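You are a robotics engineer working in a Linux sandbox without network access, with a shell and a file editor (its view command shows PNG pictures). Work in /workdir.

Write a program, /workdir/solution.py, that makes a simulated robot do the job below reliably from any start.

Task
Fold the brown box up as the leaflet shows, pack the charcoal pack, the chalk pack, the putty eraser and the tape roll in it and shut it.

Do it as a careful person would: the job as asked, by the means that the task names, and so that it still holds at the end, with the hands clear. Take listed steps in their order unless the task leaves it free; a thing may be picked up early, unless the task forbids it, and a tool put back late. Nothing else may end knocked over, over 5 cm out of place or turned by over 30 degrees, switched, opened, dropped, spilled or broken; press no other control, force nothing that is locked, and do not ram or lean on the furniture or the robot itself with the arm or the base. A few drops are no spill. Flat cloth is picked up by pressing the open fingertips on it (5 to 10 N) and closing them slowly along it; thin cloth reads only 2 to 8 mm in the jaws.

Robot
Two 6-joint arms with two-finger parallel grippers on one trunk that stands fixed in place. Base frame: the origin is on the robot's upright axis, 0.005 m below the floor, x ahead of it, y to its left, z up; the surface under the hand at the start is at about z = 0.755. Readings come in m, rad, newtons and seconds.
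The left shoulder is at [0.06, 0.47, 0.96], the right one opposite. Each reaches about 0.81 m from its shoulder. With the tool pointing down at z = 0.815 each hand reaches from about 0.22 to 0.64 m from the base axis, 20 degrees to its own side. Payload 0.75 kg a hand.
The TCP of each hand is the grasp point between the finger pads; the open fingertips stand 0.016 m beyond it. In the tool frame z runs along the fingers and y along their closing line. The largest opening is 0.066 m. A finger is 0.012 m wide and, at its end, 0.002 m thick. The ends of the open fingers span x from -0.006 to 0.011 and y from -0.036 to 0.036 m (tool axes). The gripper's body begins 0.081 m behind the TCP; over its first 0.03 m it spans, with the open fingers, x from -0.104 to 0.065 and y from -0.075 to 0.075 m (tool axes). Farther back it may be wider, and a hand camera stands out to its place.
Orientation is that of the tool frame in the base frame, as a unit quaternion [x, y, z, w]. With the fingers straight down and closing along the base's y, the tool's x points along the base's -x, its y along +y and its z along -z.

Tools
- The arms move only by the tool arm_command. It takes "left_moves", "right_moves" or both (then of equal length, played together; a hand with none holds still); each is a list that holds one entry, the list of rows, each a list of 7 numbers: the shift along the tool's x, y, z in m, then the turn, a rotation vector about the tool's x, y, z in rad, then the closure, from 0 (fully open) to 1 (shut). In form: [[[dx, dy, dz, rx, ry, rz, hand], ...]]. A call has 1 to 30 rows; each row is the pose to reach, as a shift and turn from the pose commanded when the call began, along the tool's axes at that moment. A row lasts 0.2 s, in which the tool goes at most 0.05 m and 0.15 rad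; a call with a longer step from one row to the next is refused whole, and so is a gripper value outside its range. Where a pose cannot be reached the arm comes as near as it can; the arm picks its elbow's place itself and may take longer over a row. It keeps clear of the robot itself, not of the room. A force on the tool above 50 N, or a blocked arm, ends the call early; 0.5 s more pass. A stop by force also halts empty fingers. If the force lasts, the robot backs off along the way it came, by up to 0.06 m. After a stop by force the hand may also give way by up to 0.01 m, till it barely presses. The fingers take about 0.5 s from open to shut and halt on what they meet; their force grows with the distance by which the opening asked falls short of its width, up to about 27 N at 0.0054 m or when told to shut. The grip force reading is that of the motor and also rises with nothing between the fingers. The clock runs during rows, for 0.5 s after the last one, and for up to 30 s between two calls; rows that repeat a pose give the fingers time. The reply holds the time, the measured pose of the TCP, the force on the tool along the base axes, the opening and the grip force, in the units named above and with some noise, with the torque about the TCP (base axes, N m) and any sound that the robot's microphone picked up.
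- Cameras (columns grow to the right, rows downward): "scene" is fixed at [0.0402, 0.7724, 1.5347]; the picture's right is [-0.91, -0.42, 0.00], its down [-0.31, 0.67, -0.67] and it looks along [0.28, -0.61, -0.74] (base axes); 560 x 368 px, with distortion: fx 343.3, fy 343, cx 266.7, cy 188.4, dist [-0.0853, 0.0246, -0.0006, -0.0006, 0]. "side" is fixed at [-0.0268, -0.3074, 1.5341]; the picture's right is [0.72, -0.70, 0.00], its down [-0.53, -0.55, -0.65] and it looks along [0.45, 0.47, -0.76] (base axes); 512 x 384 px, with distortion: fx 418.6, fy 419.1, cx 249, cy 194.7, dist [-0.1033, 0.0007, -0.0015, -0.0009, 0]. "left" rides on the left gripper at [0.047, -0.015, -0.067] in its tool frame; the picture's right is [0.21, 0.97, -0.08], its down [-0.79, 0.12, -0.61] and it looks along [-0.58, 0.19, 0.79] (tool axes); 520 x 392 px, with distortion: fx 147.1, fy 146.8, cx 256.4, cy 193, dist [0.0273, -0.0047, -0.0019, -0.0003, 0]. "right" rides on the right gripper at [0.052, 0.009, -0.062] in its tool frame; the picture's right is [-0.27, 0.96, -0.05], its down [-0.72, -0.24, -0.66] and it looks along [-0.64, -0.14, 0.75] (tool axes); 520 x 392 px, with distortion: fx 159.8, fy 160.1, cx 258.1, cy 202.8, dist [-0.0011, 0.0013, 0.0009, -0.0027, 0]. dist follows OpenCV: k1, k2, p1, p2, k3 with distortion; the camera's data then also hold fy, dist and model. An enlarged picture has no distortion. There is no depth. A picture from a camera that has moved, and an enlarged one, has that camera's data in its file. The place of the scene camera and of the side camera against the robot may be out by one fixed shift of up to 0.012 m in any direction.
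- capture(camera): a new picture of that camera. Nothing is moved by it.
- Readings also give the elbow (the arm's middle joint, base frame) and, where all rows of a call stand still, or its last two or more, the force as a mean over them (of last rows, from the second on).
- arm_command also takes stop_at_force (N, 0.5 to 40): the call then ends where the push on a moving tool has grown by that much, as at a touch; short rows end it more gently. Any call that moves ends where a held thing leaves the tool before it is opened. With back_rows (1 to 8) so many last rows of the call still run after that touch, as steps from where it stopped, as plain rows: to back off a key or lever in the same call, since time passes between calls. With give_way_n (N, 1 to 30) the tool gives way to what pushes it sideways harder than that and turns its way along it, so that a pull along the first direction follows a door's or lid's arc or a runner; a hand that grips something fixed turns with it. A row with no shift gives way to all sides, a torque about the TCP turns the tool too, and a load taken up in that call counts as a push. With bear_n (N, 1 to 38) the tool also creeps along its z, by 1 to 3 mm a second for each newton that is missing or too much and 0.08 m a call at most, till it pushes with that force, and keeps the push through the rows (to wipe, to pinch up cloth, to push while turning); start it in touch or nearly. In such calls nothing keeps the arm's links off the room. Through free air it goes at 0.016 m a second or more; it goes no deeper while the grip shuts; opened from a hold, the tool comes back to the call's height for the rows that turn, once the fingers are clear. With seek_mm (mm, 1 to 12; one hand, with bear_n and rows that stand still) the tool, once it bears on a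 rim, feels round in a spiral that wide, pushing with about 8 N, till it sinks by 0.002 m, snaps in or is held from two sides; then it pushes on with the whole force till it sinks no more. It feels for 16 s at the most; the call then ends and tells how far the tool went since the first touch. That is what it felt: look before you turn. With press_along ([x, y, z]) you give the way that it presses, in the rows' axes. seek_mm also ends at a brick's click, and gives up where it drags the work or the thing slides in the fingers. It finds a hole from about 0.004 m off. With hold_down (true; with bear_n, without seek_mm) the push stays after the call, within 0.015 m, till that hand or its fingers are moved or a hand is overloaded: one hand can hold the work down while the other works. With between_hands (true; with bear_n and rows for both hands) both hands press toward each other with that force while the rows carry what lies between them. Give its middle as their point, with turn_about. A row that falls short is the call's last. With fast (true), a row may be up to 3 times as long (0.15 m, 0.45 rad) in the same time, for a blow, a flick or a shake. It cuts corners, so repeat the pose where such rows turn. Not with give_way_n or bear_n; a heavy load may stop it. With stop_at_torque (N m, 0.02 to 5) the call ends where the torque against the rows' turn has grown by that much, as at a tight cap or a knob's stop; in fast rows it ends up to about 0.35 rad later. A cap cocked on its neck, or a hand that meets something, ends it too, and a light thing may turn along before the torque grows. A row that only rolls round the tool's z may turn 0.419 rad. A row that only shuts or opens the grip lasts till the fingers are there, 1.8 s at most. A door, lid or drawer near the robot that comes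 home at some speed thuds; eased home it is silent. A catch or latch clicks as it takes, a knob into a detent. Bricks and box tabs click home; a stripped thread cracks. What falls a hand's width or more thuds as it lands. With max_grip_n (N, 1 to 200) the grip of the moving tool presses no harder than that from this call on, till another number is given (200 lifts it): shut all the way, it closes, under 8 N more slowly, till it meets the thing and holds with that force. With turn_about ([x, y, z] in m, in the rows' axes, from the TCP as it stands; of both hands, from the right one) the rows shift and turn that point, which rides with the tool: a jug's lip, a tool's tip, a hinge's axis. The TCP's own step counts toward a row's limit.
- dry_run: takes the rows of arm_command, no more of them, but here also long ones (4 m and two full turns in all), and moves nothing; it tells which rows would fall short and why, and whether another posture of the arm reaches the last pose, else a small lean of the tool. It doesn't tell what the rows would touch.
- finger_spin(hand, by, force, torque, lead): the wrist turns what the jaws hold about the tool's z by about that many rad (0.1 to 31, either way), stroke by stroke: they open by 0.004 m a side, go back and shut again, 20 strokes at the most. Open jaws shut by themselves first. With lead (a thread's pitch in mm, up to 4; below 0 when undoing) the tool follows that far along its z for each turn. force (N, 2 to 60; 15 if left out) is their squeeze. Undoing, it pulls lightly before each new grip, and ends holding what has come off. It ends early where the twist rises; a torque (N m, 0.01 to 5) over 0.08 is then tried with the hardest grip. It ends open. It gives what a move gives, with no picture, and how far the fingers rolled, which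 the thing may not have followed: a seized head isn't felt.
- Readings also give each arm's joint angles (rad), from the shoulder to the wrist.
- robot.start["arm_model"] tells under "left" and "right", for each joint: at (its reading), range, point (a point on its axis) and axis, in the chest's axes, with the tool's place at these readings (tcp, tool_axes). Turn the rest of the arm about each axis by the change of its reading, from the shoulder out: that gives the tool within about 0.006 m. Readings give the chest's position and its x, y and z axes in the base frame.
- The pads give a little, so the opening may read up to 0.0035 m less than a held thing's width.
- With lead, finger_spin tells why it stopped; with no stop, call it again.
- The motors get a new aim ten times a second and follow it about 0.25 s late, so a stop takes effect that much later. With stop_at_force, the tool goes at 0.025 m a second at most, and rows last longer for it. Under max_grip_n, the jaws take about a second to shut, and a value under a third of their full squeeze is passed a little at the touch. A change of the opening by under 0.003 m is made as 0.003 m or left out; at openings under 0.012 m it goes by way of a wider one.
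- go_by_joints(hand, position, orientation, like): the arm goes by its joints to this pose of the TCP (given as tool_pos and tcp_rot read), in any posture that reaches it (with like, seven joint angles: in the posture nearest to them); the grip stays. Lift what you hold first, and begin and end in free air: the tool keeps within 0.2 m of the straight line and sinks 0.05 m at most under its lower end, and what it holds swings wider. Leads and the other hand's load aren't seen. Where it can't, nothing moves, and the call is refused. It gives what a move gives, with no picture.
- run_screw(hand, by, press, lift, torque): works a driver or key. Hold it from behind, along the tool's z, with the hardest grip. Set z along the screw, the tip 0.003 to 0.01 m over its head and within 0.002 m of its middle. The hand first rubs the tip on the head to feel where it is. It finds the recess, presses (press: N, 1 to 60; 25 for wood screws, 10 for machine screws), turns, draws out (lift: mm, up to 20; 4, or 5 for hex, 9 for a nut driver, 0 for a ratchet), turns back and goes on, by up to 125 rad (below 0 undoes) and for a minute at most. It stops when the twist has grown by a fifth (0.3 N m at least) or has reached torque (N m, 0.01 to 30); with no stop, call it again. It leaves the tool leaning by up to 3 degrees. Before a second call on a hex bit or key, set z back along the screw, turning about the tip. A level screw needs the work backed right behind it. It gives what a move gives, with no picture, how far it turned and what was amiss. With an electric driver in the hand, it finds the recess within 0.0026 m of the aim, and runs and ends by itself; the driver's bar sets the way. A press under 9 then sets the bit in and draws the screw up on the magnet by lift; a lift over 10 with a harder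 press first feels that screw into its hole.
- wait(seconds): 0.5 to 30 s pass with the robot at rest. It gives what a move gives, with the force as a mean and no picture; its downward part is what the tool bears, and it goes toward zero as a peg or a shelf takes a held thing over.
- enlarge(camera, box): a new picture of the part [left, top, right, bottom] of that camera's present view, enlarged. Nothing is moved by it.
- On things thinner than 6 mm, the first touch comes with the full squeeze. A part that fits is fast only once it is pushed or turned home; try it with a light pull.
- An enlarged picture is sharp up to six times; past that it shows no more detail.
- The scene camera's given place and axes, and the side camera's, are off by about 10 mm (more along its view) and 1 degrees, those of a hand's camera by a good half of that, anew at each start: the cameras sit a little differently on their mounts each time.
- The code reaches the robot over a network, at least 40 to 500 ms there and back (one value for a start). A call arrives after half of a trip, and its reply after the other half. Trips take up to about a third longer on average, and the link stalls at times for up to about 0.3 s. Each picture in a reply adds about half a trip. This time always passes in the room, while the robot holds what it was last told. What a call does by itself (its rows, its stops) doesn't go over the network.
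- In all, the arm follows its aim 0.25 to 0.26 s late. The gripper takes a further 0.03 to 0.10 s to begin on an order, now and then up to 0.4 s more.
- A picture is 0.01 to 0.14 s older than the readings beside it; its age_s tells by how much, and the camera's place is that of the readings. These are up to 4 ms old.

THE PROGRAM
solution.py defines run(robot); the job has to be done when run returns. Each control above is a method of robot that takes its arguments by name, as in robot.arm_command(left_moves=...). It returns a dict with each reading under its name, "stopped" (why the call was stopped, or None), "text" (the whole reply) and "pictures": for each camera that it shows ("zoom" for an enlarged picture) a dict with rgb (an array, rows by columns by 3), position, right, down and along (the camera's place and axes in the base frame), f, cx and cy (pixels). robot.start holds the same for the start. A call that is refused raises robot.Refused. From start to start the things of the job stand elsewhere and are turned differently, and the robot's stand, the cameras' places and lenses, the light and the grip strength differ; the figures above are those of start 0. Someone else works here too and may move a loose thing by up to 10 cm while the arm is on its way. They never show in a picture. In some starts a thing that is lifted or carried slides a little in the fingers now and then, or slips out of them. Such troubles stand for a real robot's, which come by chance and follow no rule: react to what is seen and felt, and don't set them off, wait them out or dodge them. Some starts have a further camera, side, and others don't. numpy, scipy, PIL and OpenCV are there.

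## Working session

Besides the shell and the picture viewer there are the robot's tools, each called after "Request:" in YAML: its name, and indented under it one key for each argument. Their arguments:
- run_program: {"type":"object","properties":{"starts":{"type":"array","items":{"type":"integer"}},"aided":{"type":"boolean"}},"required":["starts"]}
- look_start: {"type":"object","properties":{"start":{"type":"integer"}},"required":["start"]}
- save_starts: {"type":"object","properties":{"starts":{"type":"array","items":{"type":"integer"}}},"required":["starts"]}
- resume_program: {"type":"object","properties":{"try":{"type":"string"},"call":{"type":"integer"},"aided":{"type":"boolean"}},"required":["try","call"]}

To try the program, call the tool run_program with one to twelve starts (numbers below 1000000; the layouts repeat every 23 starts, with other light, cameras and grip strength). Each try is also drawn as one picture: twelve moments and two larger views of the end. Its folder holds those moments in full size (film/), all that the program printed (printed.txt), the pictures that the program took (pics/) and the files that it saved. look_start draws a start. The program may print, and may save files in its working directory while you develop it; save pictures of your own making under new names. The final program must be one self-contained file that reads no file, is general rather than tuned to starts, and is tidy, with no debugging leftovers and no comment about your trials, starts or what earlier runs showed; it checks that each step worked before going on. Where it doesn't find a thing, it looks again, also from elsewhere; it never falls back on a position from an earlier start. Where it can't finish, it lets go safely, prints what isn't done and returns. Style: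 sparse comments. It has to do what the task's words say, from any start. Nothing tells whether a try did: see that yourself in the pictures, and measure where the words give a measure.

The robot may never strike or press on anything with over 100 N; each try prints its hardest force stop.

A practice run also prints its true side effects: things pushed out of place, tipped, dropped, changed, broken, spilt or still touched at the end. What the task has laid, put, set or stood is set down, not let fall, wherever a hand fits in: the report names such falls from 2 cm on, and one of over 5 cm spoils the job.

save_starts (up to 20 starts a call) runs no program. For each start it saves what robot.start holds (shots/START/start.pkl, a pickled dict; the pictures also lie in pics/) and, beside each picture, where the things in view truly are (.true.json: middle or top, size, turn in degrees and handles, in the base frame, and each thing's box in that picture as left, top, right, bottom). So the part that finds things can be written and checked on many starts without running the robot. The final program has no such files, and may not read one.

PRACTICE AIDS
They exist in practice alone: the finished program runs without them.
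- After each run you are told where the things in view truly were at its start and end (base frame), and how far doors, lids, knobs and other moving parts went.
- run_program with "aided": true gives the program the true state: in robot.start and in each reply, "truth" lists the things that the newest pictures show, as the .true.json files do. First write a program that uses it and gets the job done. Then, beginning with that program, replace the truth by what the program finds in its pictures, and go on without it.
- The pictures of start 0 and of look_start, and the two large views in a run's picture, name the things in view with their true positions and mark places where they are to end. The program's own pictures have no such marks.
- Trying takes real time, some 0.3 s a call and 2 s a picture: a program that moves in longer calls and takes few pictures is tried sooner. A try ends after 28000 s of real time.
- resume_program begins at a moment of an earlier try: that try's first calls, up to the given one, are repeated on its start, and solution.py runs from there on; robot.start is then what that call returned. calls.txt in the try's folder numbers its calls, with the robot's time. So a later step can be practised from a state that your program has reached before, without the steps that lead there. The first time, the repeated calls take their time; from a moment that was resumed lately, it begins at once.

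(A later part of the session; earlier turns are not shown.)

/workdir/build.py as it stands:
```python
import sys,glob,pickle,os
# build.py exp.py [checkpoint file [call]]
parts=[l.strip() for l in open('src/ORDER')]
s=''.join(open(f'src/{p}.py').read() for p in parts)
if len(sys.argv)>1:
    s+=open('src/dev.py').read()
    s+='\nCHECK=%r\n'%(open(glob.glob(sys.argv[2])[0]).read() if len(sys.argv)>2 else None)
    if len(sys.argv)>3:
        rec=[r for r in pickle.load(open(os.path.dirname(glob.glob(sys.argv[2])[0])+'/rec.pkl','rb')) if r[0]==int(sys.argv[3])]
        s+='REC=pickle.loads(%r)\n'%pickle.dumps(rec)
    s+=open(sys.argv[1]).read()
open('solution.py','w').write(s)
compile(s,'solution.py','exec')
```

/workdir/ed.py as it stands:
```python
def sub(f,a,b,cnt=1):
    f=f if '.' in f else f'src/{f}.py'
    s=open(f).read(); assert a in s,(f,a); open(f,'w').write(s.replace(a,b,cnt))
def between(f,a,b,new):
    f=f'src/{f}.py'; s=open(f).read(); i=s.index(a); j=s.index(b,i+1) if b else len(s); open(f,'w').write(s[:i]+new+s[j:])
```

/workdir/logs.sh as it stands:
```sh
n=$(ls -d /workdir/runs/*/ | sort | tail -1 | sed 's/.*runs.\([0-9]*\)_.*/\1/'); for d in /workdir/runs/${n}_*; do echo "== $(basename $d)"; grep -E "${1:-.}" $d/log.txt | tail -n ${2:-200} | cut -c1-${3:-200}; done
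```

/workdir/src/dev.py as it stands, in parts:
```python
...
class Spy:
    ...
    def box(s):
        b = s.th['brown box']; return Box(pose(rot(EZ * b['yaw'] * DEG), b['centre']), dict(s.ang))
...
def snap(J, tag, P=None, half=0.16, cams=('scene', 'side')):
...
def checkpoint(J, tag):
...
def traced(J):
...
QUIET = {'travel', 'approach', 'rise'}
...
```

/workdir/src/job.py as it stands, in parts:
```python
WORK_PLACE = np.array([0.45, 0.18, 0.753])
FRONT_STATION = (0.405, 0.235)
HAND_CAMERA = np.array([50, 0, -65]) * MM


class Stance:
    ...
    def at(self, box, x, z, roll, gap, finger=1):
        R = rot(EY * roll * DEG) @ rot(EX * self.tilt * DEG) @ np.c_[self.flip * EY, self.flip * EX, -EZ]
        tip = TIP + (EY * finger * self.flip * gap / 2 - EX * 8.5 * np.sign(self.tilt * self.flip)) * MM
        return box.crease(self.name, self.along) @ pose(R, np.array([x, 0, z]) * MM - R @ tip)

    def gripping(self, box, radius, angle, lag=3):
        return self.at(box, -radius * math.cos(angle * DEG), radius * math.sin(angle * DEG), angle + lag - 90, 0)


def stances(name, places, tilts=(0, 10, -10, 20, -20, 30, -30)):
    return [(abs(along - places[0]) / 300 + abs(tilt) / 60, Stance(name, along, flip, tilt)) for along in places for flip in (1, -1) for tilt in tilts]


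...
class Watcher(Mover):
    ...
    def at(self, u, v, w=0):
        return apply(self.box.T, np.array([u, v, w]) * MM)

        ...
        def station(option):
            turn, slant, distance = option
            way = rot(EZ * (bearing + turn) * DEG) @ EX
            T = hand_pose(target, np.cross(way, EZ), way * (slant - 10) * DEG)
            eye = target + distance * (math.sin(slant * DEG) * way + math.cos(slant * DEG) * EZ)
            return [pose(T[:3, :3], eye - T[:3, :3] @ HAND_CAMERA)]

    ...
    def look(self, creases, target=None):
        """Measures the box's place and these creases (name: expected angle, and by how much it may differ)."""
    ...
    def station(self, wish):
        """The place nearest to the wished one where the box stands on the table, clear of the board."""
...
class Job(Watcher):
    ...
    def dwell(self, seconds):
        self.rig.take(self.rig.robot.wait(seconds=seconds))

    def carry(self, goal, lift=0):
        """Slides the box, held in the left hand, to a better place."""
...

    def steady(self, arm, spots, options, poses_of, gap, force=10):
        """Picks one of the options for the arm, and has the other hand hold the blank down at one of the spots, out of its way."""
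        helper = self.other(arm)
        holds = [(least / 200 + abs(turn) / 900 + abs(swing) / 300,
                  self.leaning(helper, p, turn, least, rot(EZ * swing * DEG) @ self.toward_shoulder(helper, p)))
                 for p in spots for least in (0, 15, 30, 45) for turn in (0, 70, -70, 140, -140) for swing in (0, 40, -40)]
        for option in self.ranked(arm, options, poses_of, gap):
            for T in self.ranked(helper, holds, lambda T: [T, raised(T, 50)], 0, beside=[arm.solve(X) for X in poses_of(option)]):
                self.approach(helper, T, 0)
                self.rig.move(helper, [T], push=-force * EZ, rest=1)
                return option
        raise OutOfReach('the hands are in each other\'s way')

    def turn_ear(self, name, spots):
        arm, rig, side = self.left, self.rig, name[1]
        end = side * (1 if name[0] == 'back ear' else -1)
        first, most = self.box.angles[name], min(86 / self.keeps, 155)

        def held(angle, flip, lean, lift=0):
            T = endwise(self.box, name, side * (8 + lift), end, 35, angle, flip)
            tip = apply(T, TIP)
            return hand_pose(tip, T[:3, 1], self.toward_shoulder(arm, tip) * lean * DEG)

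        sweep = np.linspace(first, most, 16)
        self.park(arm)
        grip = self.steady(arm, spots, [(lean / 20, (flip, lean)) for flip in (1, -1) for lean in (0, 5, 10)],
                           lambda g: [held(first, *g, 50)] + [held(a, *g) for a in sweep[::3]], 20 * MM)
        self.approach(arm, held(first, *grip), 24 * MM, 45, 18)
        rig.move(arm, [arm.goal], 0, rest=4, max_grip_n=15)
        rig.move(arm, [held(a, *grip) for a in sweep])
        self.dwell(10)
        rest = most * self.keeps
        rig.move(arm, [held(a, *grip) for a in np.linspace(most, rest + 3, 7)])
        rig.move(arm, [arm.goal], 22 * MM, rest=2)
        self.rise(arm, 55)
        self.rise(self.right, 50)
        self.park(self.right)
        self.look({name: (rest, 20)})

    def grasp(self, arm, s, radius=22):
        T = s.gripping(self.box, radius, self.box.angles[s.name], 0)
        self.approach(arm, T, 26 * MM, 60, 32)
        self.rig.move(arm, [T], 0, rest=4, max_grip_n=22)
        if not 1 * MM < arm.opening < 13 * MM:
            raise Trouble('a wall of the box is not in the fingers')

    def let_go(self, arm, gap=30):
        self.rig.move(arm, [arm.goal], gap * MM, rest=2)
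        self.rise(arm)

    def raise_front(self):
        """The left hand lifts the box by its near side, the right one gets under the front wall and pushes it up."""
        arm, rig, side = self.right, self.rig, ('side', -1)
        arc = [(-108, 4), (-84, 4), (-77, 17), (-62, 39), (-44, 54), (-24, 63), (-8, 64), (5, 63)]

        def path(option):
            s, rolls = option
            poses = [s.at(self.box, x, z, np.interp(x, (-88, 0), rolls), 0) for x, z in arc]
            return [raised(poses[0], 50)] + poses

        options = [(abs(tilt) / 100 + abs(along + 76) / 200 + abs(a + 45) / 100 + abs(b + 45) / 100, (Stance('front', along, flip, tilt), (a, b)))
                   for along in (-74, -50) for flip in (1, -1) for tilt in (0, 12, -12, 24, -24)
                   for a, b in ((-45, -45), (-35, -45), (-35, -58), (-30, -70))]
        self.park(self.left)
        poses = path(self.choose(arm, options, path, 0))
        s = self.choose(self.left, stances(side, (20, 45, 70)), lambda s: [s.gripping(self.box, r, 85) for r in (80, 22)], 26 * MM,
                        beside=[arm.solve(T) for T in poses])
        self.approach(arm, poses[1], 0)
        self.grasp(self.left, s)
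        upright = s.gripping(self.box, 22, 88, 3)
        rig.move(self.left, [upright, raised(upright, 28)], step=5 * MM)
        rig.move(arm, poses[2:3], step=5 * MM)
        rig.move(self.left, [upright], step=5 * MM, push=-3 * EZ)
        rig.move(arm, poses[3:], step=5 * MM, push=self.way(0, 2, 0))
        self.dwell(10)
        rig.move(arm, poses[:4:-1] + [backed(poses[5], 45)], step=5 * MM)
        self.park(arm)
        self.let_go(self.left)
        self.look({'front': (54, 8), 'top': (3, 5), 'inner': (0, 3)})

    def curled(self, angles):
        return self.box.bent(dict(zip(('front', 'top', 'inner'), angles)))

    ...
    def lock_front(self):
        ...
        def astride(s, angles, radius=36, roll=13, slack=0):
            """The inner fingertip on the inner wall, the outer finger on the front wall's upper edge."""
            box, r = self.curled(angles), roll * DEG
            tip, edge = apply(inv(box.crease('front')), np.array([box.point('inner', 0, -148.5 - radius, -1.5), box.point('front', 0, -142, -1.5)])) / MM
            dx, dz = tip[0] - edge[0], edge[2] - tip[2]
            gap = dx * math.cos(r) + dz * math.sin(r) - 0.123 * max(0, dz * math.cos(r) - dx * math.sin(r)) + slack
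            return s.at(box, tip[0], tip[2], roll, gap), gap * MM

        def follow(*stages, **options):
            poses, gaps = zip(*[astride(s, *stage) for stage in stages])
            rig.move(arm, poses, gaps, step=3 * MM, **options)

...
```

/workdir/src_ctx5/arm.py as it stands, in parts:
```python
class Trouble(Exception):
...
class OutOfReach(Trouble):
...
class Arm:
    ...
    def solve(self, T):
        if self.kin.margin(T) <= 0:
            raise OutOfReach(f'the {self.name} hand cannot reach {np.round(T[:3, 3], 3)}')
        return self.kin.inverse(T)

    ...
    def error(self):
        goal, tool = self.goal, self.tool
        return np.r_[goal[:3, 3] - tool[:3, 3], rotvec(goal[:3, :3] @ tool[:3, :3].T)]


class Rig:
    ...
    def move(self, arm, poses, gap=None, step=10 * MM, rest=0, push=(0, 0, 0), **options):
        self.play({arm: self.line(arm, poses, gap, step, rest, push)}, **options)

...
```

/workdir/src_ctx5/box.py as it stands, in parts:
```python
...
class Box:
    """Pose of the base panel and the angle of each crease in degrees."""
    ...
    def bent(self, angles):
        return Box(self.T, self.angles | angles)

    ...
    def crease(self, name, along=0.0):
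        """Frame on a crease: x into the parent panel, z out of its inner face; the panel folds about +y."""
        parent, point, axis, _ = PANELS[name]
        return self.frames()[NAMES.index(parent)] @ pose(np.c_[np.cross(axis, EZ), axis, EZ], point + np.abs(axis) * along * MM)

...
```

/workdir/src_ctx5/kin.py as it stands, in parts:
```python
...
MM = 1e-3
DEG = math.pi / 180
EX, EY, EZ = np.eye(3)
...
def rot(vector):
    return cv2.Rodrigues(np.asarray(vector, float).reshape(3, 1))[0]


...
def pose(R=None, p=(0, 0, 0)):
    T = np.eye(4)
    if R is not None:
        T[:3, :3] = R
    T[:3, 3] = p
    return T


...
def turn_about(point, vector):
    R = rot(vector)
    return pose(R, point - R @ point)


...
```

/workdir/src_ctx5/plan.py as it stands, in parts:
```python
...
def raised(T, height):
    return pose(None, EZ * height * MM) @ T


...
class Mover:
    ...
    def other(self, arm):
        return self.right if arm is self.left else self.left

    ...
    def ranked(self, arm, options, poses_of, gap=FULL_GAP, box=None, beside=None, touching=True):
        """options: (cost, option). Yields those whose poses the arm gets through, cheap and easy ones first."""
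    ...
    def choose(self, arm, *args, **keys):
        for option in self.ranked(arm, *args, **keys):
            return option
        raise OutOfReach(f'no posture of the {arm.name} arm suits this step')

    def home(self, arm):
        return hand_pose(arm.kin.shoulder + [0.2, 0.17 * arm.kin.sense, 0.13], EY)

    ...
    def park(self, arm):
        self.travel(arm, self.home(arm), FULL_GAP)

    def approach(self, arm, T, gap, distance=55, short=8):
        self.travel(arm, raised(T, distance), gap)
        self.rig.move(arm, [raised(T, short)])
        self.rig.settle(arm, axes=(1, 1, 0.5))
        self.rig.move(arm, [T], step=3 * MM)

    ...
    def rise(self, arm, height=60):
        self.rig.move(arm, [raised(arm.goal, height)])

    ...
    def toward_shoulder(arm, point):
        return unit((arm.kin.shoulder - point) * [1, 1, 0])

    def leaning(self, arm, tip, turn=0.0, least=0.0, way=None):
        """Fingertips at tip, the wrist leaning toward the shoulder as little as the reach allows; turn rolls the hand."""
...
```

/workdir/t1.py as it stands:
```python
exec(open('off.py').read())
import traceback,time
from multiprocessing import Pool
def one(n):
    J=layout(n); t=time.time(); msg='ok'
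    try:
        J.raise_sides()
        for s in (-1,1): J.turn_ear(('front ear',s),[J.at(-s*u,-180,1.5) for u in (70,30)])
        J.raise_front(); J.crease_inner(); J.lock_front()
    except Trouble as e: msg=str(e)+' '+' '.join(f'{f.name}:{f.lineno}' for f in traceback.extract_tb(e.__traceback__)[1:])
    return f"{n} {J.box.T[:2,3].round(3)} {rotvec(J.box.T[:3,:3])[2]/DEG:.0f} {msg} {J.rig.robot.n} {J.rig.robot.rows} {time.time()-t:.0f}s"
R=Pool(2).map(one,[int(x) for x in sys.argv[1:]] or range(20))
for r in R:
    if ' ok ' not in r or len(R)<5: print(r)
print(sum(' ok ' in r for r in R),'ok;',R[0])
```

Request:
resume_program:
  try: "045_start0"
  call: 335
  aided: true

```text
start 0: the program ran to its end; ended at 992 s after 81 calls; force stops 1, the hardest at 50 N; side effects: kit box front is still touched; kit box inner is still touched; picture: runs/047_start0/film.png
truly, at the start (base frame, m): brown box middle [0.468, 0.219, 0.756], turned 13.0 degrees; charcoal pack middle [0.326, -0.111, 0.771], turned 107.0 degrees; brown box inside top [0.468, 0.221, 0.758], turned 13.0 degrees; chalk pack middle [0.409, -0.101, 0.771], turned 160.0 degrees; putty eraser middle [0.484, -0.08, 0.771], turned 111.0 degrees; tape roll middle [0.576, -0.013, 0.771], turned -128.0 degrees; narrow green board middle [0.447, -0.073, 0.758], turned 108.0 degrees; red drape middle [0.419, -0.323, 0.773], its own corners [[0.386, -0.309, 0.755], [0.342, -0.379, 0.772], [0.495, -0.379, 0.755], [0.438, -0.234, 0.755]], 28% lying open; brown box left side middle [0.357, 0.193, 0.756], turned to 0.0 degrees (shut 90.0, open 0.0); brown box left front ear middle [0.386, 0.074, 0.756], turned to -0.0 degrees (shut 90.0, open 0.0); brown box left back ear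 middle [0.33, 0.308, 0.756], turned to 0.0 degrees (shut 90.0, open 0.0); brown box inner wall middle [0.508, 0.053, 0.756], turned to 0.0 degrees (shut 90.0, open 0.0); brown box front wall middle [0.496, 0.103, 0.756], turned to -0.0 degrees (shut 90.0, open 0.0); brown box wall top middle [0.502, 0.078, 0.756], turned to -0.0 degrees (shut 90.0, open 0.0); brown box back wall middle [0.44, 0.335, 0.756], turned to -0.0 degrees (shut 90.0, open 0.0); brown box left lid wing middle [0.311, 0.425, 0.756], turned to 0.0 degrees (shut 90.0, open 0.0)
truly, at the end (base frame, m): brown box middle [0.394, 0.238, 0.756], turned 0.0 degrees; charcoal pack middle [0.326, -0.111, 0.771], turned 107.0 degrees; brown box inside top [0.394, 0.24, 0.758], turned 0.0 degrees; chalk pack middle [0.409, -0.101, 0.771], turned 160.0 degrees; putty eraser middle [0.484, -0.08, 0.771], turned 111.0 degrees; tape roll middle [0.576, -0.013, 0.771], turned -128.0 degrees; brown box right front ear middle [0.458, 0.145, 0.78], turned to 90.0 degrees (shut 90.0, open 0.0); brown box left front ear middle [0.33, 0.145, 0.78], turned to 90.0 degrees (shut 90.0, open 0.0); brown box inner wall middle [0.394, 0.148, 0.782], turned to 119.3 degrees (shut 90.0, open 0.0); brown box front wall middle [0.394, 0.142, 0.779], turned to 90.6 degrees (shut 90.0, open 0.0); brown box wall top middle [0.394, 0.145, 0.803], turned to 60.1 degrees (shut 90.0, open 0.0); brown box right side middle [0.487, 0.238, 0.779], turned to 87.9 degrees (shut 90.0, open 0.0); brown box left side middle [0.302, 0.238, 0.779], turned to 87.9 degrees (shut 90.0, open 0.0); brown box right back ear middle [0.487, 0.357, 0.779], turned to -1.0 degrees (shut 90.0, open 0.0); brown box back wall middle [0.394, 0.357, 0.756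], turned to 0.0 degrees (shut 90.0, open 0.0); narrow green board middle [0.447, -0.073, 0.758], turned 108.0 degrees
truly, parts that move: brown box left side turns from 90 (shut) to 0 (open) degrees: 0 at the start, 0 to 90.9 on the way, 87.9 at the end; brown box left front ear turns from 90 (shut) to 0 (open) degrees: -0 at the start, -0 to 96.9 on the way, 90 at the end; brown box left back ear turns from 90 (shut) to 0 (open) degrees: 0 at the start, -1 to 0 on the way, -1 at the end; brown box inner wall turns from 90 (shut) to 0 (open) degrees: 0 at the start, 0 to 125.1 on the way, 119.3 at the end; brown box front wall turns from 90 (shut) to 0 (open) degrees: -0 at the start, -1.2 to 90.6 on the way, 90.6 at the end; brown box wall top turns from 90 (shut) to 0 (open) degrees: -0 at the start, -0 to 60.1 on the way, 60.1 at the end; brown box back wall turns from 90 (shut) to 0 (open) degrees: -0 at the start, -0.1 to 1.8 on the way, 0 at the end; brown box left lid wing turns from 90 (shut) to 0 (open) degrees: 0 at the start, 0 to 0.4 on the way, 0.4 at the end
```

```bash
cd /workdir && ./logs.sh . 50 150
```

```text
== 047_start0
CHECKPOINT front call 363
#365 crease_inner:16 l e[0,-1,1] g0 [0.2,-147.3,95.5] F[-12,14,1] o35.7 box [397,241,756] 0 t0 s-=82
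#366 crease_inner:17 l e[-2,-2,3] g0 [2.2,-129.9,47.7] F[16,-20,-4] o35.7 box [397,241,756] 0 t0 
#367 crease_inner:18 l e[-3,-3,3] g26 [3.1,-129.6,47.8] F[14,-19,-1] o2.0 box [397,242,756] 0 t0 top=13 inner=5
#368 crease_inner:19 l e[-3,-1,3] g26 [3.2,-129.6,31.0] F[6,-5,8] o2.0 box [396,243,756] 0 t0 front=29 top=25 inner=99
#369 crease_inner:20 l e[-1,-3,3] g26 [0.9,-127.4,30.9] F[12,-3,-2] o2.0 box [393,246,756] 0 t0 top=21 inner=102
#370 crease_inner:20 l e[-1,0,1] g26 [1.0,-130.4,32.1] F[3,1,1] o2.0 box [393,242,756] 0 t0 front=31
#372 crease_inner:23 l e[1,4,-4] g27 [-0.9,-127.7,54.3] F[-2,1,-10] o2.0 box [392,236,760] 0 t1 front=52 top=10 inner=54
#373 crease_inner:24 l e[2,5,-5] g0 [-1.4,-128.5,55.7] F[0,-1,-9] o30.0 box [392,237,756] 0 t0 
#374 crease_inner:25 l e[1,4,-3] g0 [-1.2,-105.0,98.8] F[12,-9,-6] o30.0 box [392,237,756] 0 t0 
#380 LOOK [401,237] 0 d[1,-1] a0.79 front=51(-1) top=10(+0) inner=53(+2)
CHECKPOINT inner call 380
#386 lock_front:24 l e[-2,2,-1] g0 [41.7,-102.0,58.5] F[17,-18,-3] o44.9 box [393,240,756] 0 t0 front=66 top=14 inner=76
#387 lock_front:25 l e[-1,2,-7] g4 [41.6,-81.1,44.2] F[12,-12,3] o37.5 box [393,240,756] 0 t0 front=82 top=17 inner=93 s-=84 fe-=97 s+=84 fe+=95
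#388 lock_front:26 l e[0,-3,7] g1 [40.1,-75.9,30.0] F[2,-3,8] o36.3 box [393,241,756] 0 t0 front=90 top=21 inner=104 fe-=91 fe+=91
#389 lock_front:26 l e[4,-2,5] g1 [36.4,-77.1,32.5] F[-2,3,-9] o36.7 box [391,241,756] 0 t0 front=88 inner=103 s-=83 fe-=89 fe+=89
#390 lock_front:26 l e[0,1,-1] g2 [40.2,-79.5,38.4] F[-14,11,1] o36.5 box [393,240,756] 0 t0 front=86 top=18 inner=98
#391 lock_front:28 l e[-2,0,-3] g0 [41.8,-82.2,31.2] F[13,-9,-1] o33.3 box [394,239,756] 0 t0 front=89 top=20 inner=112
#392 lock_front:29 l e[-2,-1,-2] g1 [42.3,-81.1,29.7] F[1,-1,8] o33.5 box [394,239,756] 0 t0 
#393 lock_front:28 l e[-3,-2,-5] g11 [43.0,-84.1,24.5] F[8,-4,12] o30.0 box [394,238,756] 0 t0 top=27 inner=117 s-=85
  #394 ! stopped in row 2 (left hand): the held thing left the tool; the commanded pose is now the measured one
#395 lock_front:29 l e[-1,0,6] g4 [41.3,-86.4,14.1] F[-14,8,9] o28.1 box [394,238,756] 0 t0 top=31 inner=125 s-=87 s+=87
#396 lock_front:29 l e[-3,-1,5] g3 [42.5,-85.5,15.2] F[0,-1,-8] o27.9 box [395,238,757] 0 t1 
#397 lock_front:29 l e[-4,-2,1] g3 [43.5,-84.8,19.4] F[-3,0,-8] o27.7 box [395,238,759] 0 t2 back=2
#398 lock_front:30 l e[-5,2,-6] g13 [45.4,-93.7,20.4] F[-7,6,5] o17.1 box [396,234,759] 1 t2 top=45
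#399 lock_front:33 l e[-3,0,-2] g4 [42.6,-92.3,16.5] F[-13,12,3] o14.4 box [395,235,757] 0 t0 top=48 inner=121
#400 lock_front:33 l e[-3,0,-2] g8 [42.4,-92.5,16.5] F[-9,7,5] o12.0 box [395,236,757] 0 t0 top=50
#401 lock_front:33 l e[-3,0,-2] g13 [42.4,-92.5,16.5] F[-8,7,4] o8.8 box [395,237,757] 0 t0 top=57
#409 lock_front:38 r e[0,4,-2] g22 [-72.0,-89.4,50.6] F[3,6,15] o0.0 box [395,238,757] 0 t0 top=60 inner=120 back=0
#410 lock_front:38 r e[0,6,-1] g21 [-72.4,-91.6,49.4] F[7,13,18] o0.0 box [395,238,757] 0 t0 
#411 lock_front:38 r e[12,25,47] g21 [-84.8,-111.2,0.7] F[-1,-4,10] o0.0 box [394,238,756] 0 t0 
#412 lock_front:38 r e[12,25,47] g21 [-84.9,-111.6,0.9] F[8,13,11] o0.0 box [394,238,756] 0 t0 
#413 lock_front:38 r e[12,26,47] g21 [-85.1,-112.0,0.9] F[17,30,16] o0.0 box [394,238,756] 0 t0 
#414 lock_front:38 r e[12,26,47] g21 [-85.1,-112.1,1.0] F[9,15,24] o0.0 box [394,238,756] 0 t0 
#415 lock_front:38 r e[12,27,47] g21 [-85.5,-113.4,1.0] F[9,20,29] o0.0 box [394,238,756] 0 t0 
  #416 ! stops so far: 1, the hardest at 50 N | stopped in row 3 (right hand): the force on the tool passed its limit at 50 N (the readings are from a
#416 lock_front:38 r e[12,27,47] g21 [-85.7,-113.5,0.5] F[-3,-5,2] o0.0 box [394,238,756] 0 t0 
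lock_front
    rig.move(self.right, [T], step=3 * MM, push=-force * EZ, rest=2)
    ~~~~~~~~^^^^^^^^^^^^^^^^^^^^^^^^^^^^^^^^^^^^^^^^^^^^^^^^^^^^^^^^
  File "solution.py", line 445, in move
    self.play({arm: self.line(arm, poses, gap, step, rest, push)}, **options)
    ~~~~~~~~~^^^^^^^^^^^^^^^^^^^^^^^^^^^^^^^^^^^^^^^^^^^^^^^^^^^^^^^^^^^^^^^^
  File "solution.py", line 1488, in f
    try: play(s, tracks, **k)
         ~~~~^^^^^^^^^^^^^^^^
  File "solution.py", line 430, in play
    raise Stopped(reply['stopped'])
<run_path>.Stopped: stopped in row 3 (right hand): the force on the tool passed its limit at 50 N (the readings are from after the stop); the commande
CHECKPOINT end call 416
```

```bash
cd /workdir && python3 - <<'E'
from ed import *
between('job','        first, last = (rest - [0, 0, 14]','        self.rise(self.right, 40)','''        def on_ridge(option):
            """The side of the shut fingers lies on the doubled wall; their tips would slide off it."""
            s, roll = option
            return s.at(self.box, 22, 52 - 15 * math.tan((66 + roll) * DEG), roll, 0)

        first, last = (rest - [0, 0, 14], 36, -18, 28), (90, 57, 123)
        self.park(arm)
        options = [(cost + abs(roll + 58) / 60, (s, roll)) for cost, s in stances('front', [-70], (0, 12, -12, 24, -24)) for roll in (-45, -52, -58, -66)]
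        ridge = self.choose(self.right, options, lambda o: [raised(on_ridge(o), 50), on_ridge(o)], 0, self.curled(last))
        s = self.choose(arm, stances('front', (20, 40, 60)), lambda s: [raised(astride(s, *first)[0], 30), astride(s, last, 35, 3)[0]], 45 * MM,
                        beside=[self.right.solve(on_ridge(ridge))])
        self.approach(arm, *astride(s, *first), 30)
        follow((rest + [8, 2, 6], 36, -18, 18), (rest + [15, 4, 12], 35, -18, 10), ((73, 11, 77), 34, -18, 2), push=-1.5 * EZ, max_grip_n=18)
        follow(((82, 13, 84), 35, -16), ((90, 15, 93), 36, -8), ((90, 20, 104), 37, 0), push=-4 * EZ)
        for stage in (((90, 25, 112), 37, 8), ((90, 30, 120), 38, 13)):
            for force in (5, 8, 12):
                follow(stage, push=-force * EZ, rest=1)
                if arm.error()[2] > -3.5 * MM:
                    break
        follow(((90, 45, 122), 36, 13, -2), (last, 35, 13, -8), push=-3 * EZ, rest=3)
        self.box, rig.heard = self.curled(last), ''
        for force in (6, 10, 15, 22):
            rig.move(arm, [astride(s, last, 35, 3)[0]], 2 * MM, step=2 * MM, push=-4 * EZ, rest=3, max_grip_n=force)
            if arm.opening < 10.3 * MM:
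                break
        rig.move(arm, [arm.goal], push=-4 * EZ, rest=1, max_grip_n=6)
        T, way = on_ridge(ridge), self.way(0, math.tan((70 + ridge[1]) * DEG), -1)
        self.approach(self.right, raised(T, 8), 0, 40, 4)
        for force in range(12, 61, 6):
            rig.move(self.right, [T], step=3 * MM, push=force * way, rest=2)
            if 'click' in rig.heard or np.linalg.norm(self.right.force) > 40 or self.right.error()[2] > 15 * MM:
                break
        rig.move(self.right, [T], push=10 * way)
''')
E
cat > src/e3.py <<'E'
def experiment(J,rig,L,R,spy):
    traced(J); QUIET.update(('grasp','let_go'))
    J.lock_front(); snap(J,'end')
E
python3 t1.py 0 2; python3 build.py src/e3.py runs/047_start0/ck_inner.txt
```

```text
0 [0.405 0.235] 0 no posture of the left arm suits this step lock_front:1320 choose:870 149 1451 3s
2 [0.405 0.235] 0 no posture of the left arm suits this step lock_front:1320 choose:870 150 1471 3s
0 ok; 0 [0.405 0.235] 0 no posture of the left arm suits this step lock_front:1320 choose:870 149 1451 3s
```

Request:
resume_program:
  try: "047_start0"
  call: 380
  aided: true

```text
start 0: the program ran to its end; ended at 922 s after 1 calls; force stops 0; side effects: none; picture: runs/048_start0/film.png
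truly, at the start (base frame, m): brown box middle [0.468, 0.219, 0.756], turned 13.0 degrees; charcoal pack middle [0.326, -0.111, 0.771], turned 107.0 degrees; brown box inside top [0.468, 0.221, 0.758], turned 13.0 degrees; chalk pack middle [0.409, -0.101, 0.771], turned 160.0 degrees; putty eraser middle [0.484, -0.08, 0.771], turned 111.0 degrees; tape roll middle [0.576, -0.013, 0.771], turned -128.0 degrees; narrow green board middle [0.447, -0.073, 0.758], turned 108.0 degrees; red drape middle [0.419, -0.323, 0.773], its own corners [[0.386, -0.309, 0.755], [0.342, -0.379, 0.772], [0.495, -0.379, 0.755], [0.438, -0.234, 0.755]], 28% lying open; brown box left side middle [0.357, 0.193, 0.756], turned to 0.0 degrees (shut 90.0, open 0.0); brown box left front ear middle [0.386, 0.074, 0.756], turned to -0.0 degrees (shut 90.0, open 0.0); brown box left back ear middle [0.33, 0.308, 0.756], turned to 0.0 degrees (shut 90.0, open 0.0); brown box inner wall middle [0.508, 0.053, 0.756], turned to 0.0 degrees (shut 90.0, open 0.0); brown box front wall middle [0.496, 0.103, 0.756], turned to -0.0 degrees (shut 90.0, open 0.0); brown box wall top middle [0.502, 0.078, 0.756], turned to -0.0 degrees (shut 90.0, open 0.0); brown box back wall middle [0.44, 0.335, 0.756], turned to -0.0 degrees (shut 90.0, open 0.0); brown box left lid wing middle [0.311, 0.425, 0.756], turned to 0.0 degrees (shut 90.0, open 0.0)
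truly, at the end (base frame, m): brown box middle [0.392, 0.237, 0.756], turned 0.0 degrees; charcoal pack middle [0.326, -0.111, 0.771], turned 107.0 degrees; brown box inside top [0.392, 0.238, 0.758], turned 0.0 degrees; chalk pack middle [0.409, -0.101, 0.771], turned 160.0 degrees; putty eraser middle [0.484, -0.08, 0.771], turned 111.0 degrees; tape roll middle [0.576, -0.013, 0.771], turned -128.0 degrees; brown box left back ear middle [0.298, 0.356, 0.778], turned to -1.0 degrees (shut 90.0, open 0.0); brown box left side middle [0.298, 0.237, 0.779], turned to 81.5 degrees (shut 90.0, open 0.0); brown box left front ear middle [0.326, 0.143, 0.783], turned to 88.2 degrees (shut 90.0, open 0.0); red drape middle [0.419, -0.323, 0.773], its own corners [[0.386, -0.309, 0.755], [0.342, -0.379, 0.772], [0.495, -0.379, 0.755], [0.438, -0.234, 0.755]], 28% lying open; brown box inner wall middle [0.392, 0.118, 0.817], turned to 53.4 degrees (shut 90.0, open 0.0); brown box back wall middle [0.393, 0.356, 0.756], turned to 0.0 degrees (shut 90.0, open 0.0); brown box left lid wing middle [0.289, 0.473, 0.756], turned to 0.4 degrees (shut 90.0, open 0.0); brown box wall top middle [0.392, 0.11, 0.794], turned to 10.3 degrees (shut 90.0, open 0.0); brown box front wall middle [0.392, 0.126, 0.774], turned to 50.8 degrees (shut 90.0, open 0.0); brown box right back ear middle [0.488, 0.355, 0.778], turned to -1.0 degrees (shut 90.0, open 0.0)
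truly, parts that move: brown box left side turns from 90 (shut) to 0 (open) degrees: 0 at the start, 0 to 90.9 on the way, 81.5 at the end; brown box left front ear turns from 90 (shut) to 0 (open) degrees: -0 at the start, -0 to 89.6 on the way, 88.2 at the end; brown box left back ear turns from 90 (shut) to 0 (open) degrees: 0 at the start, -1 to 0 on the way, -1 at the end; brown box inner wall turns from 90 (shut) to 0 (open) degrees: 0 at the start, 0 to 102.3 on the way, 53.4 at the end; brown box front wall turns from 90 (shut) to 0 (open) degrees: -0 at the start, -1.2 to 88.8 on the way, 50.8 at the end; brown box wall top turns from 90 (shut) to 0 (open) degrees: -0 at the start, -0 to 24.8 on the way, 10.3 at the end; brown box back wall turns from 90 (shut) to 0 (open) degrees: -0 at the start, -0.1 to 0.7 on the way, 0 at the end; brown box left lid wing turns from 90 (shut) to 0 (open) degrees: 0 at the start, 0 to 0.4 on the way, 0.4 at the end
```

```bash
cd /workdir && ./logs.sh . 50 150
```

```text
== 048_start0
ast):
  File "solution.py", line 1450, in run
    try: experiment(J, J.rig, J.rig.left, J.rig.right, spy)
         ~~~~~~~~~~^^^^^^^^^^^^^^^^^^^^^^^^^^^^^^^^^^^^^^^^
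  File "solution.py", line 1523, in experiment
    J.lock_front(); snap(J,'end')
    ~~~~~~~~~~~~^^
  File "solution.py", line 1320, in lock_front
    s = self.choose(arm, stances('front', (20, 40, 60)), lambda s: [raised(astride(s, *first)[0], 30), astride(s, last, 35, 3)[0]], 45 * MM,
                    beside=[self.right.solve(on_ridge(ridge))])
  File "solution.py", line 870, in choose
    raise OutOfReach(f'no posture of the {arm.name} arm suits this step')
<run_path>.OutOfReach: no posture of the left arm suits this step
CHECKPOINT end call 381
```

```bash
cd /workdir && python3 - <<'E'
from ed import *
between('job','        ridge = self.choose(self.right, options, lambda o: [raised(on_ridge(o), 50)','        self.approach(arm, *astride(s, *first), 30)','''        s, ridge = self.choose_both(arm, stances('front', (20, 40, 60)), lambda s: [raised(astride(s, *first)[0], 30), astride(s, last, 35, 3)[0]],
                                    options, lambda o: [raised(on_ridge(o), 40), on_ridge(o)], slice(1, 2), self.curled(last))
''')
sub('job',"self.approach(self.right, raised(T, 8), 0, 40, 4)","self.approach(self.right, raised(T, 8), 0, 30, 4)")
sub('plan','''    def home(self, arm):''','''    def choose_both(self, arm, options, poses_of, other_options, other_poses_of, meanwhile=slice(None), box=None):
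        """An option for each arm such that the other one keeps clear of this one's poses."""
        for option in self.ranked(arm, options, poses_of, 25 * MM, box):
            beside = [arm.solve(T) for T in poses_of(option)[meanwhile]]
            for second in self.ranked(self.other(arm), other_options, other_poses_of, 0, box, beside):
                return option, second
        raise OutOfReach('the hands are in each other\\'s way')

    def home(self, arm):''')
between('job','        for option in self.ranked(arm, options, poses_of, gap):\n            for T in self.ranked(helper','    def turn_ear','''        option, T = self.choose_both(arm, options, poses_of, holds, lambda T: [T, raised(T, 50)])
        self.approach(helper, T, 0)
        self.rig.move(helper, [T], push=-force * EZ, rest=1)
        return option

''')
sub('job','def steady(self, arm, spots, options, poses_of, gap, force=10):','def steady(self, arm, spots, options, poses_of, force=10):')
sub('job','for a in sweep[::3]], 20 * MM)','for a in sweep[::3]])')
E
python3 t1.py 0 2; python3 build.py src/e3.py runs/047_start0/ck_inner.txt
```

```text
0 [0.405 0.235] 0 ok 170 1644 3s
2 [0.405 0.235] 0 ok 171 1665 3s
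2 ok; 0 [0.405 0.235] 0 ok 170 1644 3s
```

Request:
resume_program:
  try: "047_start0"
  call: 380
  aided: true

```text
start 0: the program ran to its end; ended at 1004 s after 38 calls; force stops 0; side effects: none; picture: runs/049_start0/film.png
truly, at the start (base frame, m): brown box middle [0.468, 0.219, 0.756], turned 13.0 degrees; charcoal pack middle [0.326, -0.111, 0.771], turned 107.0 degrees; brown box inside top [0.468, 0.221, 0.758], turned 13.0 degrees; chalk pack middle [0.409, -0.101, 0.771], turned 160.0 degrees; putty eraser middle [0.484, -0.08, 0.771], turned 111.0 degrees; tape roll middle [0.576, -0.013, 0.771], turned -128.0 degrees; narrow green board middle [0.447, -0.073, 0.758], turned 108.0 degrees; red drape middle [0.419, -0.323, 0.773], its own corners [[0.386, -0.309, 0.755], [0.342, -0.379, 0.772], [0.495, -0.379, 0.755], [0.438, -0.234, 0.755]], 28% lying open; brown box left side middle [0.357, 0.193, 0.756], turned to 0.0 degrees (shut 90.0, open 0.0); brown box left front ear middle [0.386, 0.074, 0.756], turned to -0.0 degrees (shut 90.0, open 0.0); brown box left back ear middle [0.33, 0.308, 0.756], turned to 0.0 degrees (shut 90.0, open 0.0); brown box inner wall middle [0.508, 0.053, 0.756], turned to 0.0 degrees (shut 90.0, open 0.0); brown box front wall middle [0.496, 0.103, 0.756], turned to -0.0 degrees (shut 90.0, open 0.0); brown box wall top middle [0.502, 0.078, 0.756], turned to -0.0 degrees (shut 90.0, open 0.0); brown box back wall middle [0.44, 0.335, 0.756], turned to -0.0 degrees (shut 90.0, open 0.0); brown box left lid wing middle [0.311, 0.425, 0.756], turned to 0.0 degrees (shut 90.0, open 0.0)
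truly, at the end (base frame, m): brown box middle [0.392, 0.236, 0.756], turned 1.0 degrees; charcoal pack middle [0.326, -0.111, 0.771], turned 107.0 degrees; brown box inside top [0.392, 0.238, 0.758], turned 1.0 degrees; chalk pack middle [0.409, -0.101, 0.771], turned 160.0 degrees; putty eraser middle [0.484, -0.08, 0.771], turned 111.0 degrees; tape roll middle [0.576, -0.013, 0.771], turned -128.0 degrees; brown box wall top middle [0.394, 0.143, 0.802], turned to 79.3 degrees (shut 90.0, open 0.0); brown box inner wall middle [0.394, 0.147, 0.78], turned to 99.6 degrees (shut 90.0, open 0.0); brown box front wall middle [0.394, 0.139, 0.779], turned to 89.5 degrees (shut 90.0, open 0.0); brown box left front ear middle [0.33, 0.142, 0.779], turned to 89.6 degrees (shut 90.0, open 0.0); brown box left side middle [0.3, 0.234, 0.779], turned to 88.7 degrees (shut 90.0, open 0.0); brown box right side middle [0.484, 0.238, 0.779], turned to 88.7 degrees (shut 90.0, open 0.0); brown box left back ear middle [0.297, 0.353, 0.779], turned to -1.0 degrees (shut 90.0, open 0.0); brown box back wall middle [0.389, 0.355, 0.756], turned to -0.0 degrees (shut 90.0, open 0.0); brown box right back ear middle [0.482, 0.357, 0.779], turned to -1.0 degrees (shut 90.0, open 0.0); narrow green board middle [0.447, -0.073, 0.758], turned 108.0 degrees
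truly, parts that move: brown box left side turns from 90 (shut) to 0 (open) degrees: 0 at the start, 0 to 88.7 on the way, 88.7 at the end; brown box left front ear turns from 90 (shut) to 0 (open) degrees: -0 at the start, -0 to 90.8 on the way, 89.6 at the end; brown box left back ear turns from 90 (shut) to 0 (open) degrees: 0 at the start, -1 to 0 on the way, -1 at the end; brown box inner wall turns from 90 (shut) to 0 (open) degrees: 0 at the start, 0 to 123.9 on the way, 99.6 at the end; brown box front wall turns from 90 (shut) to 0 (open) degrees: -0 at the start, -0 to 90.6 on the way, 89.5 at the end; brown box wall top turns from 90 (shut) to 0 (open) degrees: -0 at the start, -0 to 80.7 on the way, 79.3 at the end; brown box back wall turns from 90 (shut) to 0 (open) degrees: -0 at the start, -1.6 to -0 on the way, -0 at the end; brown box left lid wing turns from 90 (shut) to 0 (open) degrees: 0 at the start, 0 to 0.4 on the way, 0.4 at the end
```

```bash
cd /workdir && ./logs.sh . 50 150
```

```text
== 049_start0
#386 lock_front:27 l e[-1,1,0] g0 [49.9,-98.6,57.8] F[15,-19,-3] o39.8 box [393,240,756] 0 t0 front=67 top=14 inner=76 s-=82 fe-=88 s+=82 fe+=88
#387 lock_front:28 l e[-1,-1,0] g1 [49.1,-78.2,33.3] F[12,-11,-1] o34.2 box [392,241,756] 0 t0 front=89 top=20 inner=104
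#388 lock_front:31 l e[-1,-3,-3] g5 [49.3,-79.7,32.0] F[9,-10,4] o32.6 box [393,240,756] 0 t0 top=22 inner=109 s-=84 s+=84
#389 lock_front:31 l e[-2,-2,-6] g7 [50.4,-83.7,29.5] F[8,-5,3] o30.9 box [393,238,756] 0 t0 top=25 inner=114
#390 lock_front:31 l e[-2,-2,-5] g6 [50.4,-83.7,28.3] F[3,-3,12] o29.1 box [393,238,756] 0 t0 front=91 inner=117 s-=85 fe-=91 s+=85 fe+=91
#391 lock_front:31 l e[-1,-3,-2] g6 [49.5,-83.4,25.2] F[9,-8,15] o29.3 box [393,238,756] 0 t0 
#392 lock_front:34 l e[-2,1,-3] g14 [50.7,-91.6,18.6] F[-11,8,10] o17.8 box [394,236,756] 1 t0 top=44 inner=124 s-=87 s+=87
#393 lock_front:37 l e[-2,-2,0] g4 [50.8,-90.7,15.9] F[-11,12,7] o14.1 box [394,236,756] 1 t0 top=48 inner=122
#394 lock_front:37 l e[-2,-1,0] g8 [50.3,-91.2,15.4] F[-3,4,6] o12.0 box [394,236,756] 1 t0 top=51
#395 lock_front:37 l e[-1,-1,1] g15 [49.5,-91.5,14.5] F[-4,4,6] o8.5 box [393,238,756] 0 t0 top=58
#396 lock_front:40 l e[-1,-1,1] g7 [49.6,-91.5,14.5] F[-9,8,7] o9.0 box [393,238,756] 0 t0 inner=120
#403 lock_front:44 r e[-2,3,1] g21 [-59.2,-79.7,51.7] F[-7,-17,18] o0.0 box [393,238,756] 0 t0 top=63 inner=117
#404 lock_front:44 r e[-2,4,1] g21 [-59.4,-80.2,51.4] F[6,9,18] o0.0 box [393,238,756] 0 t0 top=65 inner=115
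  #405 ! heard: click, click
#405 lock_front:44 r e[-2,5,2] g21 [-59.6,-81.4,50.3] F[11,20,22] o0.0 box [392,238,758] 1 t1 top=80 inner=100 back=-2 s-=89 s+=89
#406 lock_front:47 r e[-2,6,2] g21 [-59.3,-82.2,50.6] F[-5,-8,6] o0.0 box [392,236,756] 1 t0 back=-0
#409 lock_front:50 l e[-2,0,-1] g0 [51.0,-86.9,22.2] F[-2,2,-7] o60.2 box [392,236,756] 1 t0 
#416 LOOK [401,236] 1 d[-5,-1] a0.74 front=90(+0) top=79(+8) inner=100(-9) s-=89(-7) s+=89(-7)
CHECKPOINT end call 418
```

```bash
cd /workdir && python3 - <<'E'
from ed import *
between('job','    def steady(self','    def turn_ear','''    def ridge_holds(self, places, height=47):
        """The side of the shut fingers lies on the doubled front wall; their tips would slide off it."""
        return [(cost + abs(roll + 58) / 60, s.at(self.box, 22, height - 15 * math.tan((66 + roll) * DEG), roll, 0))
                for cost, s in stances('front', places, (0, 12, -12, 24, -24)) for roll in (-45, -52, -58, -66)]

    def flat_holds(self, side):
        arm = self.right
        return [(least / 200 + abs(turn) / 900 + abs(swing) / 300, self.leaning(arm, p, turn, least, rot(EZ * swing * DEG) @ self.toward_shoulder(arm, p)))
                for p in (self.at(side * 70, -180, 1.5), self.at(side * 30, -180, 1.5))
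                for least in (0, 15, 30, 45) for turn in (0, 70, -70, 140, -140) for swing in (0, 40, -40)]

    def steady(self, holds, options, poses_of):
        """Picks one of the options for the left hand, and has the right one hold the box down out of its way."""
        self.park(self.left)
        option, T = self.choose_both(self.left, options, poses_of, holds, lambda T: [T, raised(T, 50)])
        self.approach(self.right, T, 0)
        self.rig.move(self.right, [T], push=-10 * EZ, rest=1)
        return option

    def withdraw(self, arm):
        self.rise(arm, 50)
        self.park(arm)

''')
sub('job','def turn_ear(self, name, spots):','def turn_ear(self, name):')
between('job','''        self.park(arm)
        grip = self.steady(arm''','        self.approach(arm, held(first','''        grip = self.steady(self.flat_holds(-side) if name[0] == 'front ear' else self.ridge_holds((-30, -60)),
                           [(lean / 20, (flip, lean)) for flip in (1, -1) for lean in (0, 5, 10)],
                           lambda g: [held(first, *g, 50)] + [held(a, *g) for a in sweep[::3]])
''')
sub('job','''        self.rise(self.right, 50)
        self.park(self.right)
        self.look({name: (rest, 20)})''','''        self.withdraw(self.right)
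        self.look({name: (rest, 20)})''')
between('job','        def on_ridge(option):','        self.approach(arm, *astride(s, *first), 30)','''        first, last = (rest - [0, 0, 14], 36, -18, 28), (90, 57, 123)
        self.park(arm)
        s, ridge = self.choose_both(arm, stances('front', (20, 40, 60)), lambda s: [raised(astride(s, *first)[0], 30), astride(s, last, 35, 3)[0]],
                                    self.ridge_holds([-70], 52), lambda T: [raised(T, 40), T], slice(1, 2), self.curled(last))
''')
between('job','        T, way = on_ridge(ridge)',None,'''        self.approach(self.right, raised(ridge, 8), 0, 30, 4)
        for force in range(12, 61, 6):
            rig.move(self.right, [ridge], step=3 * MM, push=force * self.way(0, 0.2, -1), rest=2)
            if 'click' in rig.heard or np.linalg.norm(self.right.force) > 40 or self.right.error()[2] > 15 * MM:
                break
        if 'click' in rig.heard:
            rig.move(arm, [arm.goal], 24 * MM, rest=3)
        rig.move(self.right, [ridge], push=-10 * EZ)
        self.withdraw(self.right)
        rig.move(arm, [s.at(self.box, 40, 20, 0, 60)], 60 * MM, step=3 * MM, rest=2)
        self.rise(arm, 70)
        if 'click' not in rig.heard:
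            self.look({'front': (55, 12), 'top': (40, 15), 'inner': (70, 12)})
            raise Trouble('the tabs of the front wall did not click')
        self.box = self.box.bent({(name, side): 89 for name in ('side', 'front ear') for side in (-1, 1)})
        self.look({'front': (89.5, 1), 'top': (88, 2), 'inner': (91, 2)})

    def raise_back(self):
        """Tips the box over its back crease by the front wall, so that the table bends the back wall up."""
        arm, rig = self.left, self.rig

        def tipped(s, box, angle):
            C = box.crease('back')
            return raised(turn_about(C[:3, 3], -C[:3, 1] * angle * DEG) @ s.gripping(box, 16, 90, min(angle / 3, 6)) @ pose(None, s.flip * 3.5 * MM * EY), 3)

        here = self.box
        options = [(cost + abs(y - PACK_STATION[1]) * 8 + (88 - most) / 30, (s, there, most)) for y in PACK_STATION[1] + np.array([0, 0.04, 0.08, 0.13])
                   for there in [Box(self.station((PACK_STATION[0], y)), here.angles)] for cost, s in stances('front', [0], (0, 10, -10)) for most in (88, 78, 68)]
        s, there, most = self.choose(arm, options, lambda o: [raised(tipped(o[0], here, 0), 60)] + [tipped(o[0], o[1], a) for a in np.linspace(0, o[2], 5)],
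                                     20 * MM, Box(here.T))
        self.grasp(arm, raised(tipped(s, here, 0), -3))
        self.carry(there.T)
        rig.move(arm, [tipped(s, there, a) for a in np.linspace(0, most, 12)], max_grip_n=200)
        self.dwell(10)
        rig.move(arm, [tipped(s, there, a) for a in np.linspace(most, 0, 12)])
        rig.move(arm, [raised(arm.goal, -4)], step=2 * MM, push=-2 * EZ)
        self.let_go(arm)
        self.look({'back': (self.keeps * most - 5, 8), 'lid': (0, 3)}, self.at(0, 60, 30))
''')
between('job','    def grasp(self','        self.rig.move(arm, [T], 0, rest=4','''    def grasp(self, arm, T):
        self.approach(arm, T, 30 * MM, 65, 38)
''')
sub('job','self.grasp(self.left, s)','self.grasp(self.left, s.gripping(self.box, 22, self.box.angles[side], 0))')
sub('job','FRONT_STATION = (0.405, 0.235)\n','FRONT_STATION = (0.405, 0.235)\nPACK_STATION = (0.40, 0.11)\n')
E
cat > src/e3.py <<'E'
def experiment(J,rig,L,R,spy):
    traced(J); QUIET.update(('grasp','let_go','turn_ear','steady'))
    J.lock_front(); checkpoint(J,'lock')
    for s in (-1,1): J.turn_ear(('back ear',s))
    checkpoint(J,'bears'); J.raise_back(); checkpoint(J,'back'); snap(J,'end',J.at(0,60,50),0.25)
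E
python3 - <<'E'
from ed import *
sub('t1.py',"J.turn_ear(('front ear',s),[J.at(-s*u,-180,1.5) for u in (70,30)])","J.turn_ear(('front ear',s))")
sub('t1.py',"J.lock_front()","J.lock_front()\n        for s in (-1,1): J.turn_ear(('back ear',s))\n        J.raise_back()")
E
python3 t1.py; python3 build.py src/e3.py runs/047_start0/ck_inner.txt
```

```text
0 [0.405 0.235] 0 the right arm finds no free way lock_front:1355 withdraw:1214 park:910 travel:907 166 1583 3s
1 [0.405 0.235] 0 the right arm finds no free way lock_front:1355 withdraw:1214 park:910 travel:907 167 1590 3s
2 [0.405 0.235] 0 the right arm finds no free way lock_front:1355 withdraw:1214 park:910 travel:907 167 1604 3s
3 [0.405 0.235] 0 the right arm finds no free way lock_front:1355 withdraw:1214 park:910 travel:907 167 1593 3s
4 [0.405 0.235] 0 the right arm finds no free way lock_front:1355 withdraw:1214 park:910 travel:907 167 1595 3s
5 [0.405 0.235] 0 the right arm finds no free way lock_front:1355 withdraw:1214 park:910 travel:907 177 1695 3s
6 [0.405 0.235] 0 the right arm finds no free way lock_front:1355 withdraw:1214 park:910 travel:907 166 1585 3s
8 [0.405 0.235] 0 the right arm finds no free way lock_front:1355 withdraw:1214 park:910 travel:907 167 1608 3s
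9 [0.405 0.235] 0 the right arm finds no free way lock_front:1355 withdraw:1214 park:910 travel:907 177 1709 3s
11 [0.405 0.235] 0 the right arm finds no free way lock_front:1355 withdraw:1214 park:910 travel:907 166 1599 3s
12 [0.405 0.245] 0 the right arm finds no free way lock_front:1355 withdraw:1214 park:910 travel:907 178 1675 3s
13 [0.415 0.235] -5 the right arm finds no free way lock_front:1347 approach:913 travel:907 170 1649 3s
14 [0.4  0.28] 0 the hands are in each other's way turn_ear:1227 steady:1207 choose_both:878 106 997 2s
15 [0.405 0.235] 0 the right arm finds no free way lock_front:1355 withdraw:1214 park:910 travel:907 166 1580 3s
16 [0.405 0.235] 0 the right arm finds no free way lock_front:1355 withdraw:1214 park:910 travel:907 178 1697 3s
17 [0.4   0.265] -5 the hands are in each other's way turn_ear:1227 steady:1207 choose_both:878 94 910 2s
18 [0.405 0.235] 0 the right arm finds no free way lock_front:1355 withdraw:1214 park:910 travel:907 166 1582 3s
19 [0.405 0.235] 0 the right arm finds no free way lock_front:1355 withdraw:1214 park:910 travel:907 178 1699 3s
2 ok; 0 [0.405 0.235] 0 the right arm finds no free way lock_front:1355 withdraw:1214 park:910 travel:907 166 1583 3s
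```

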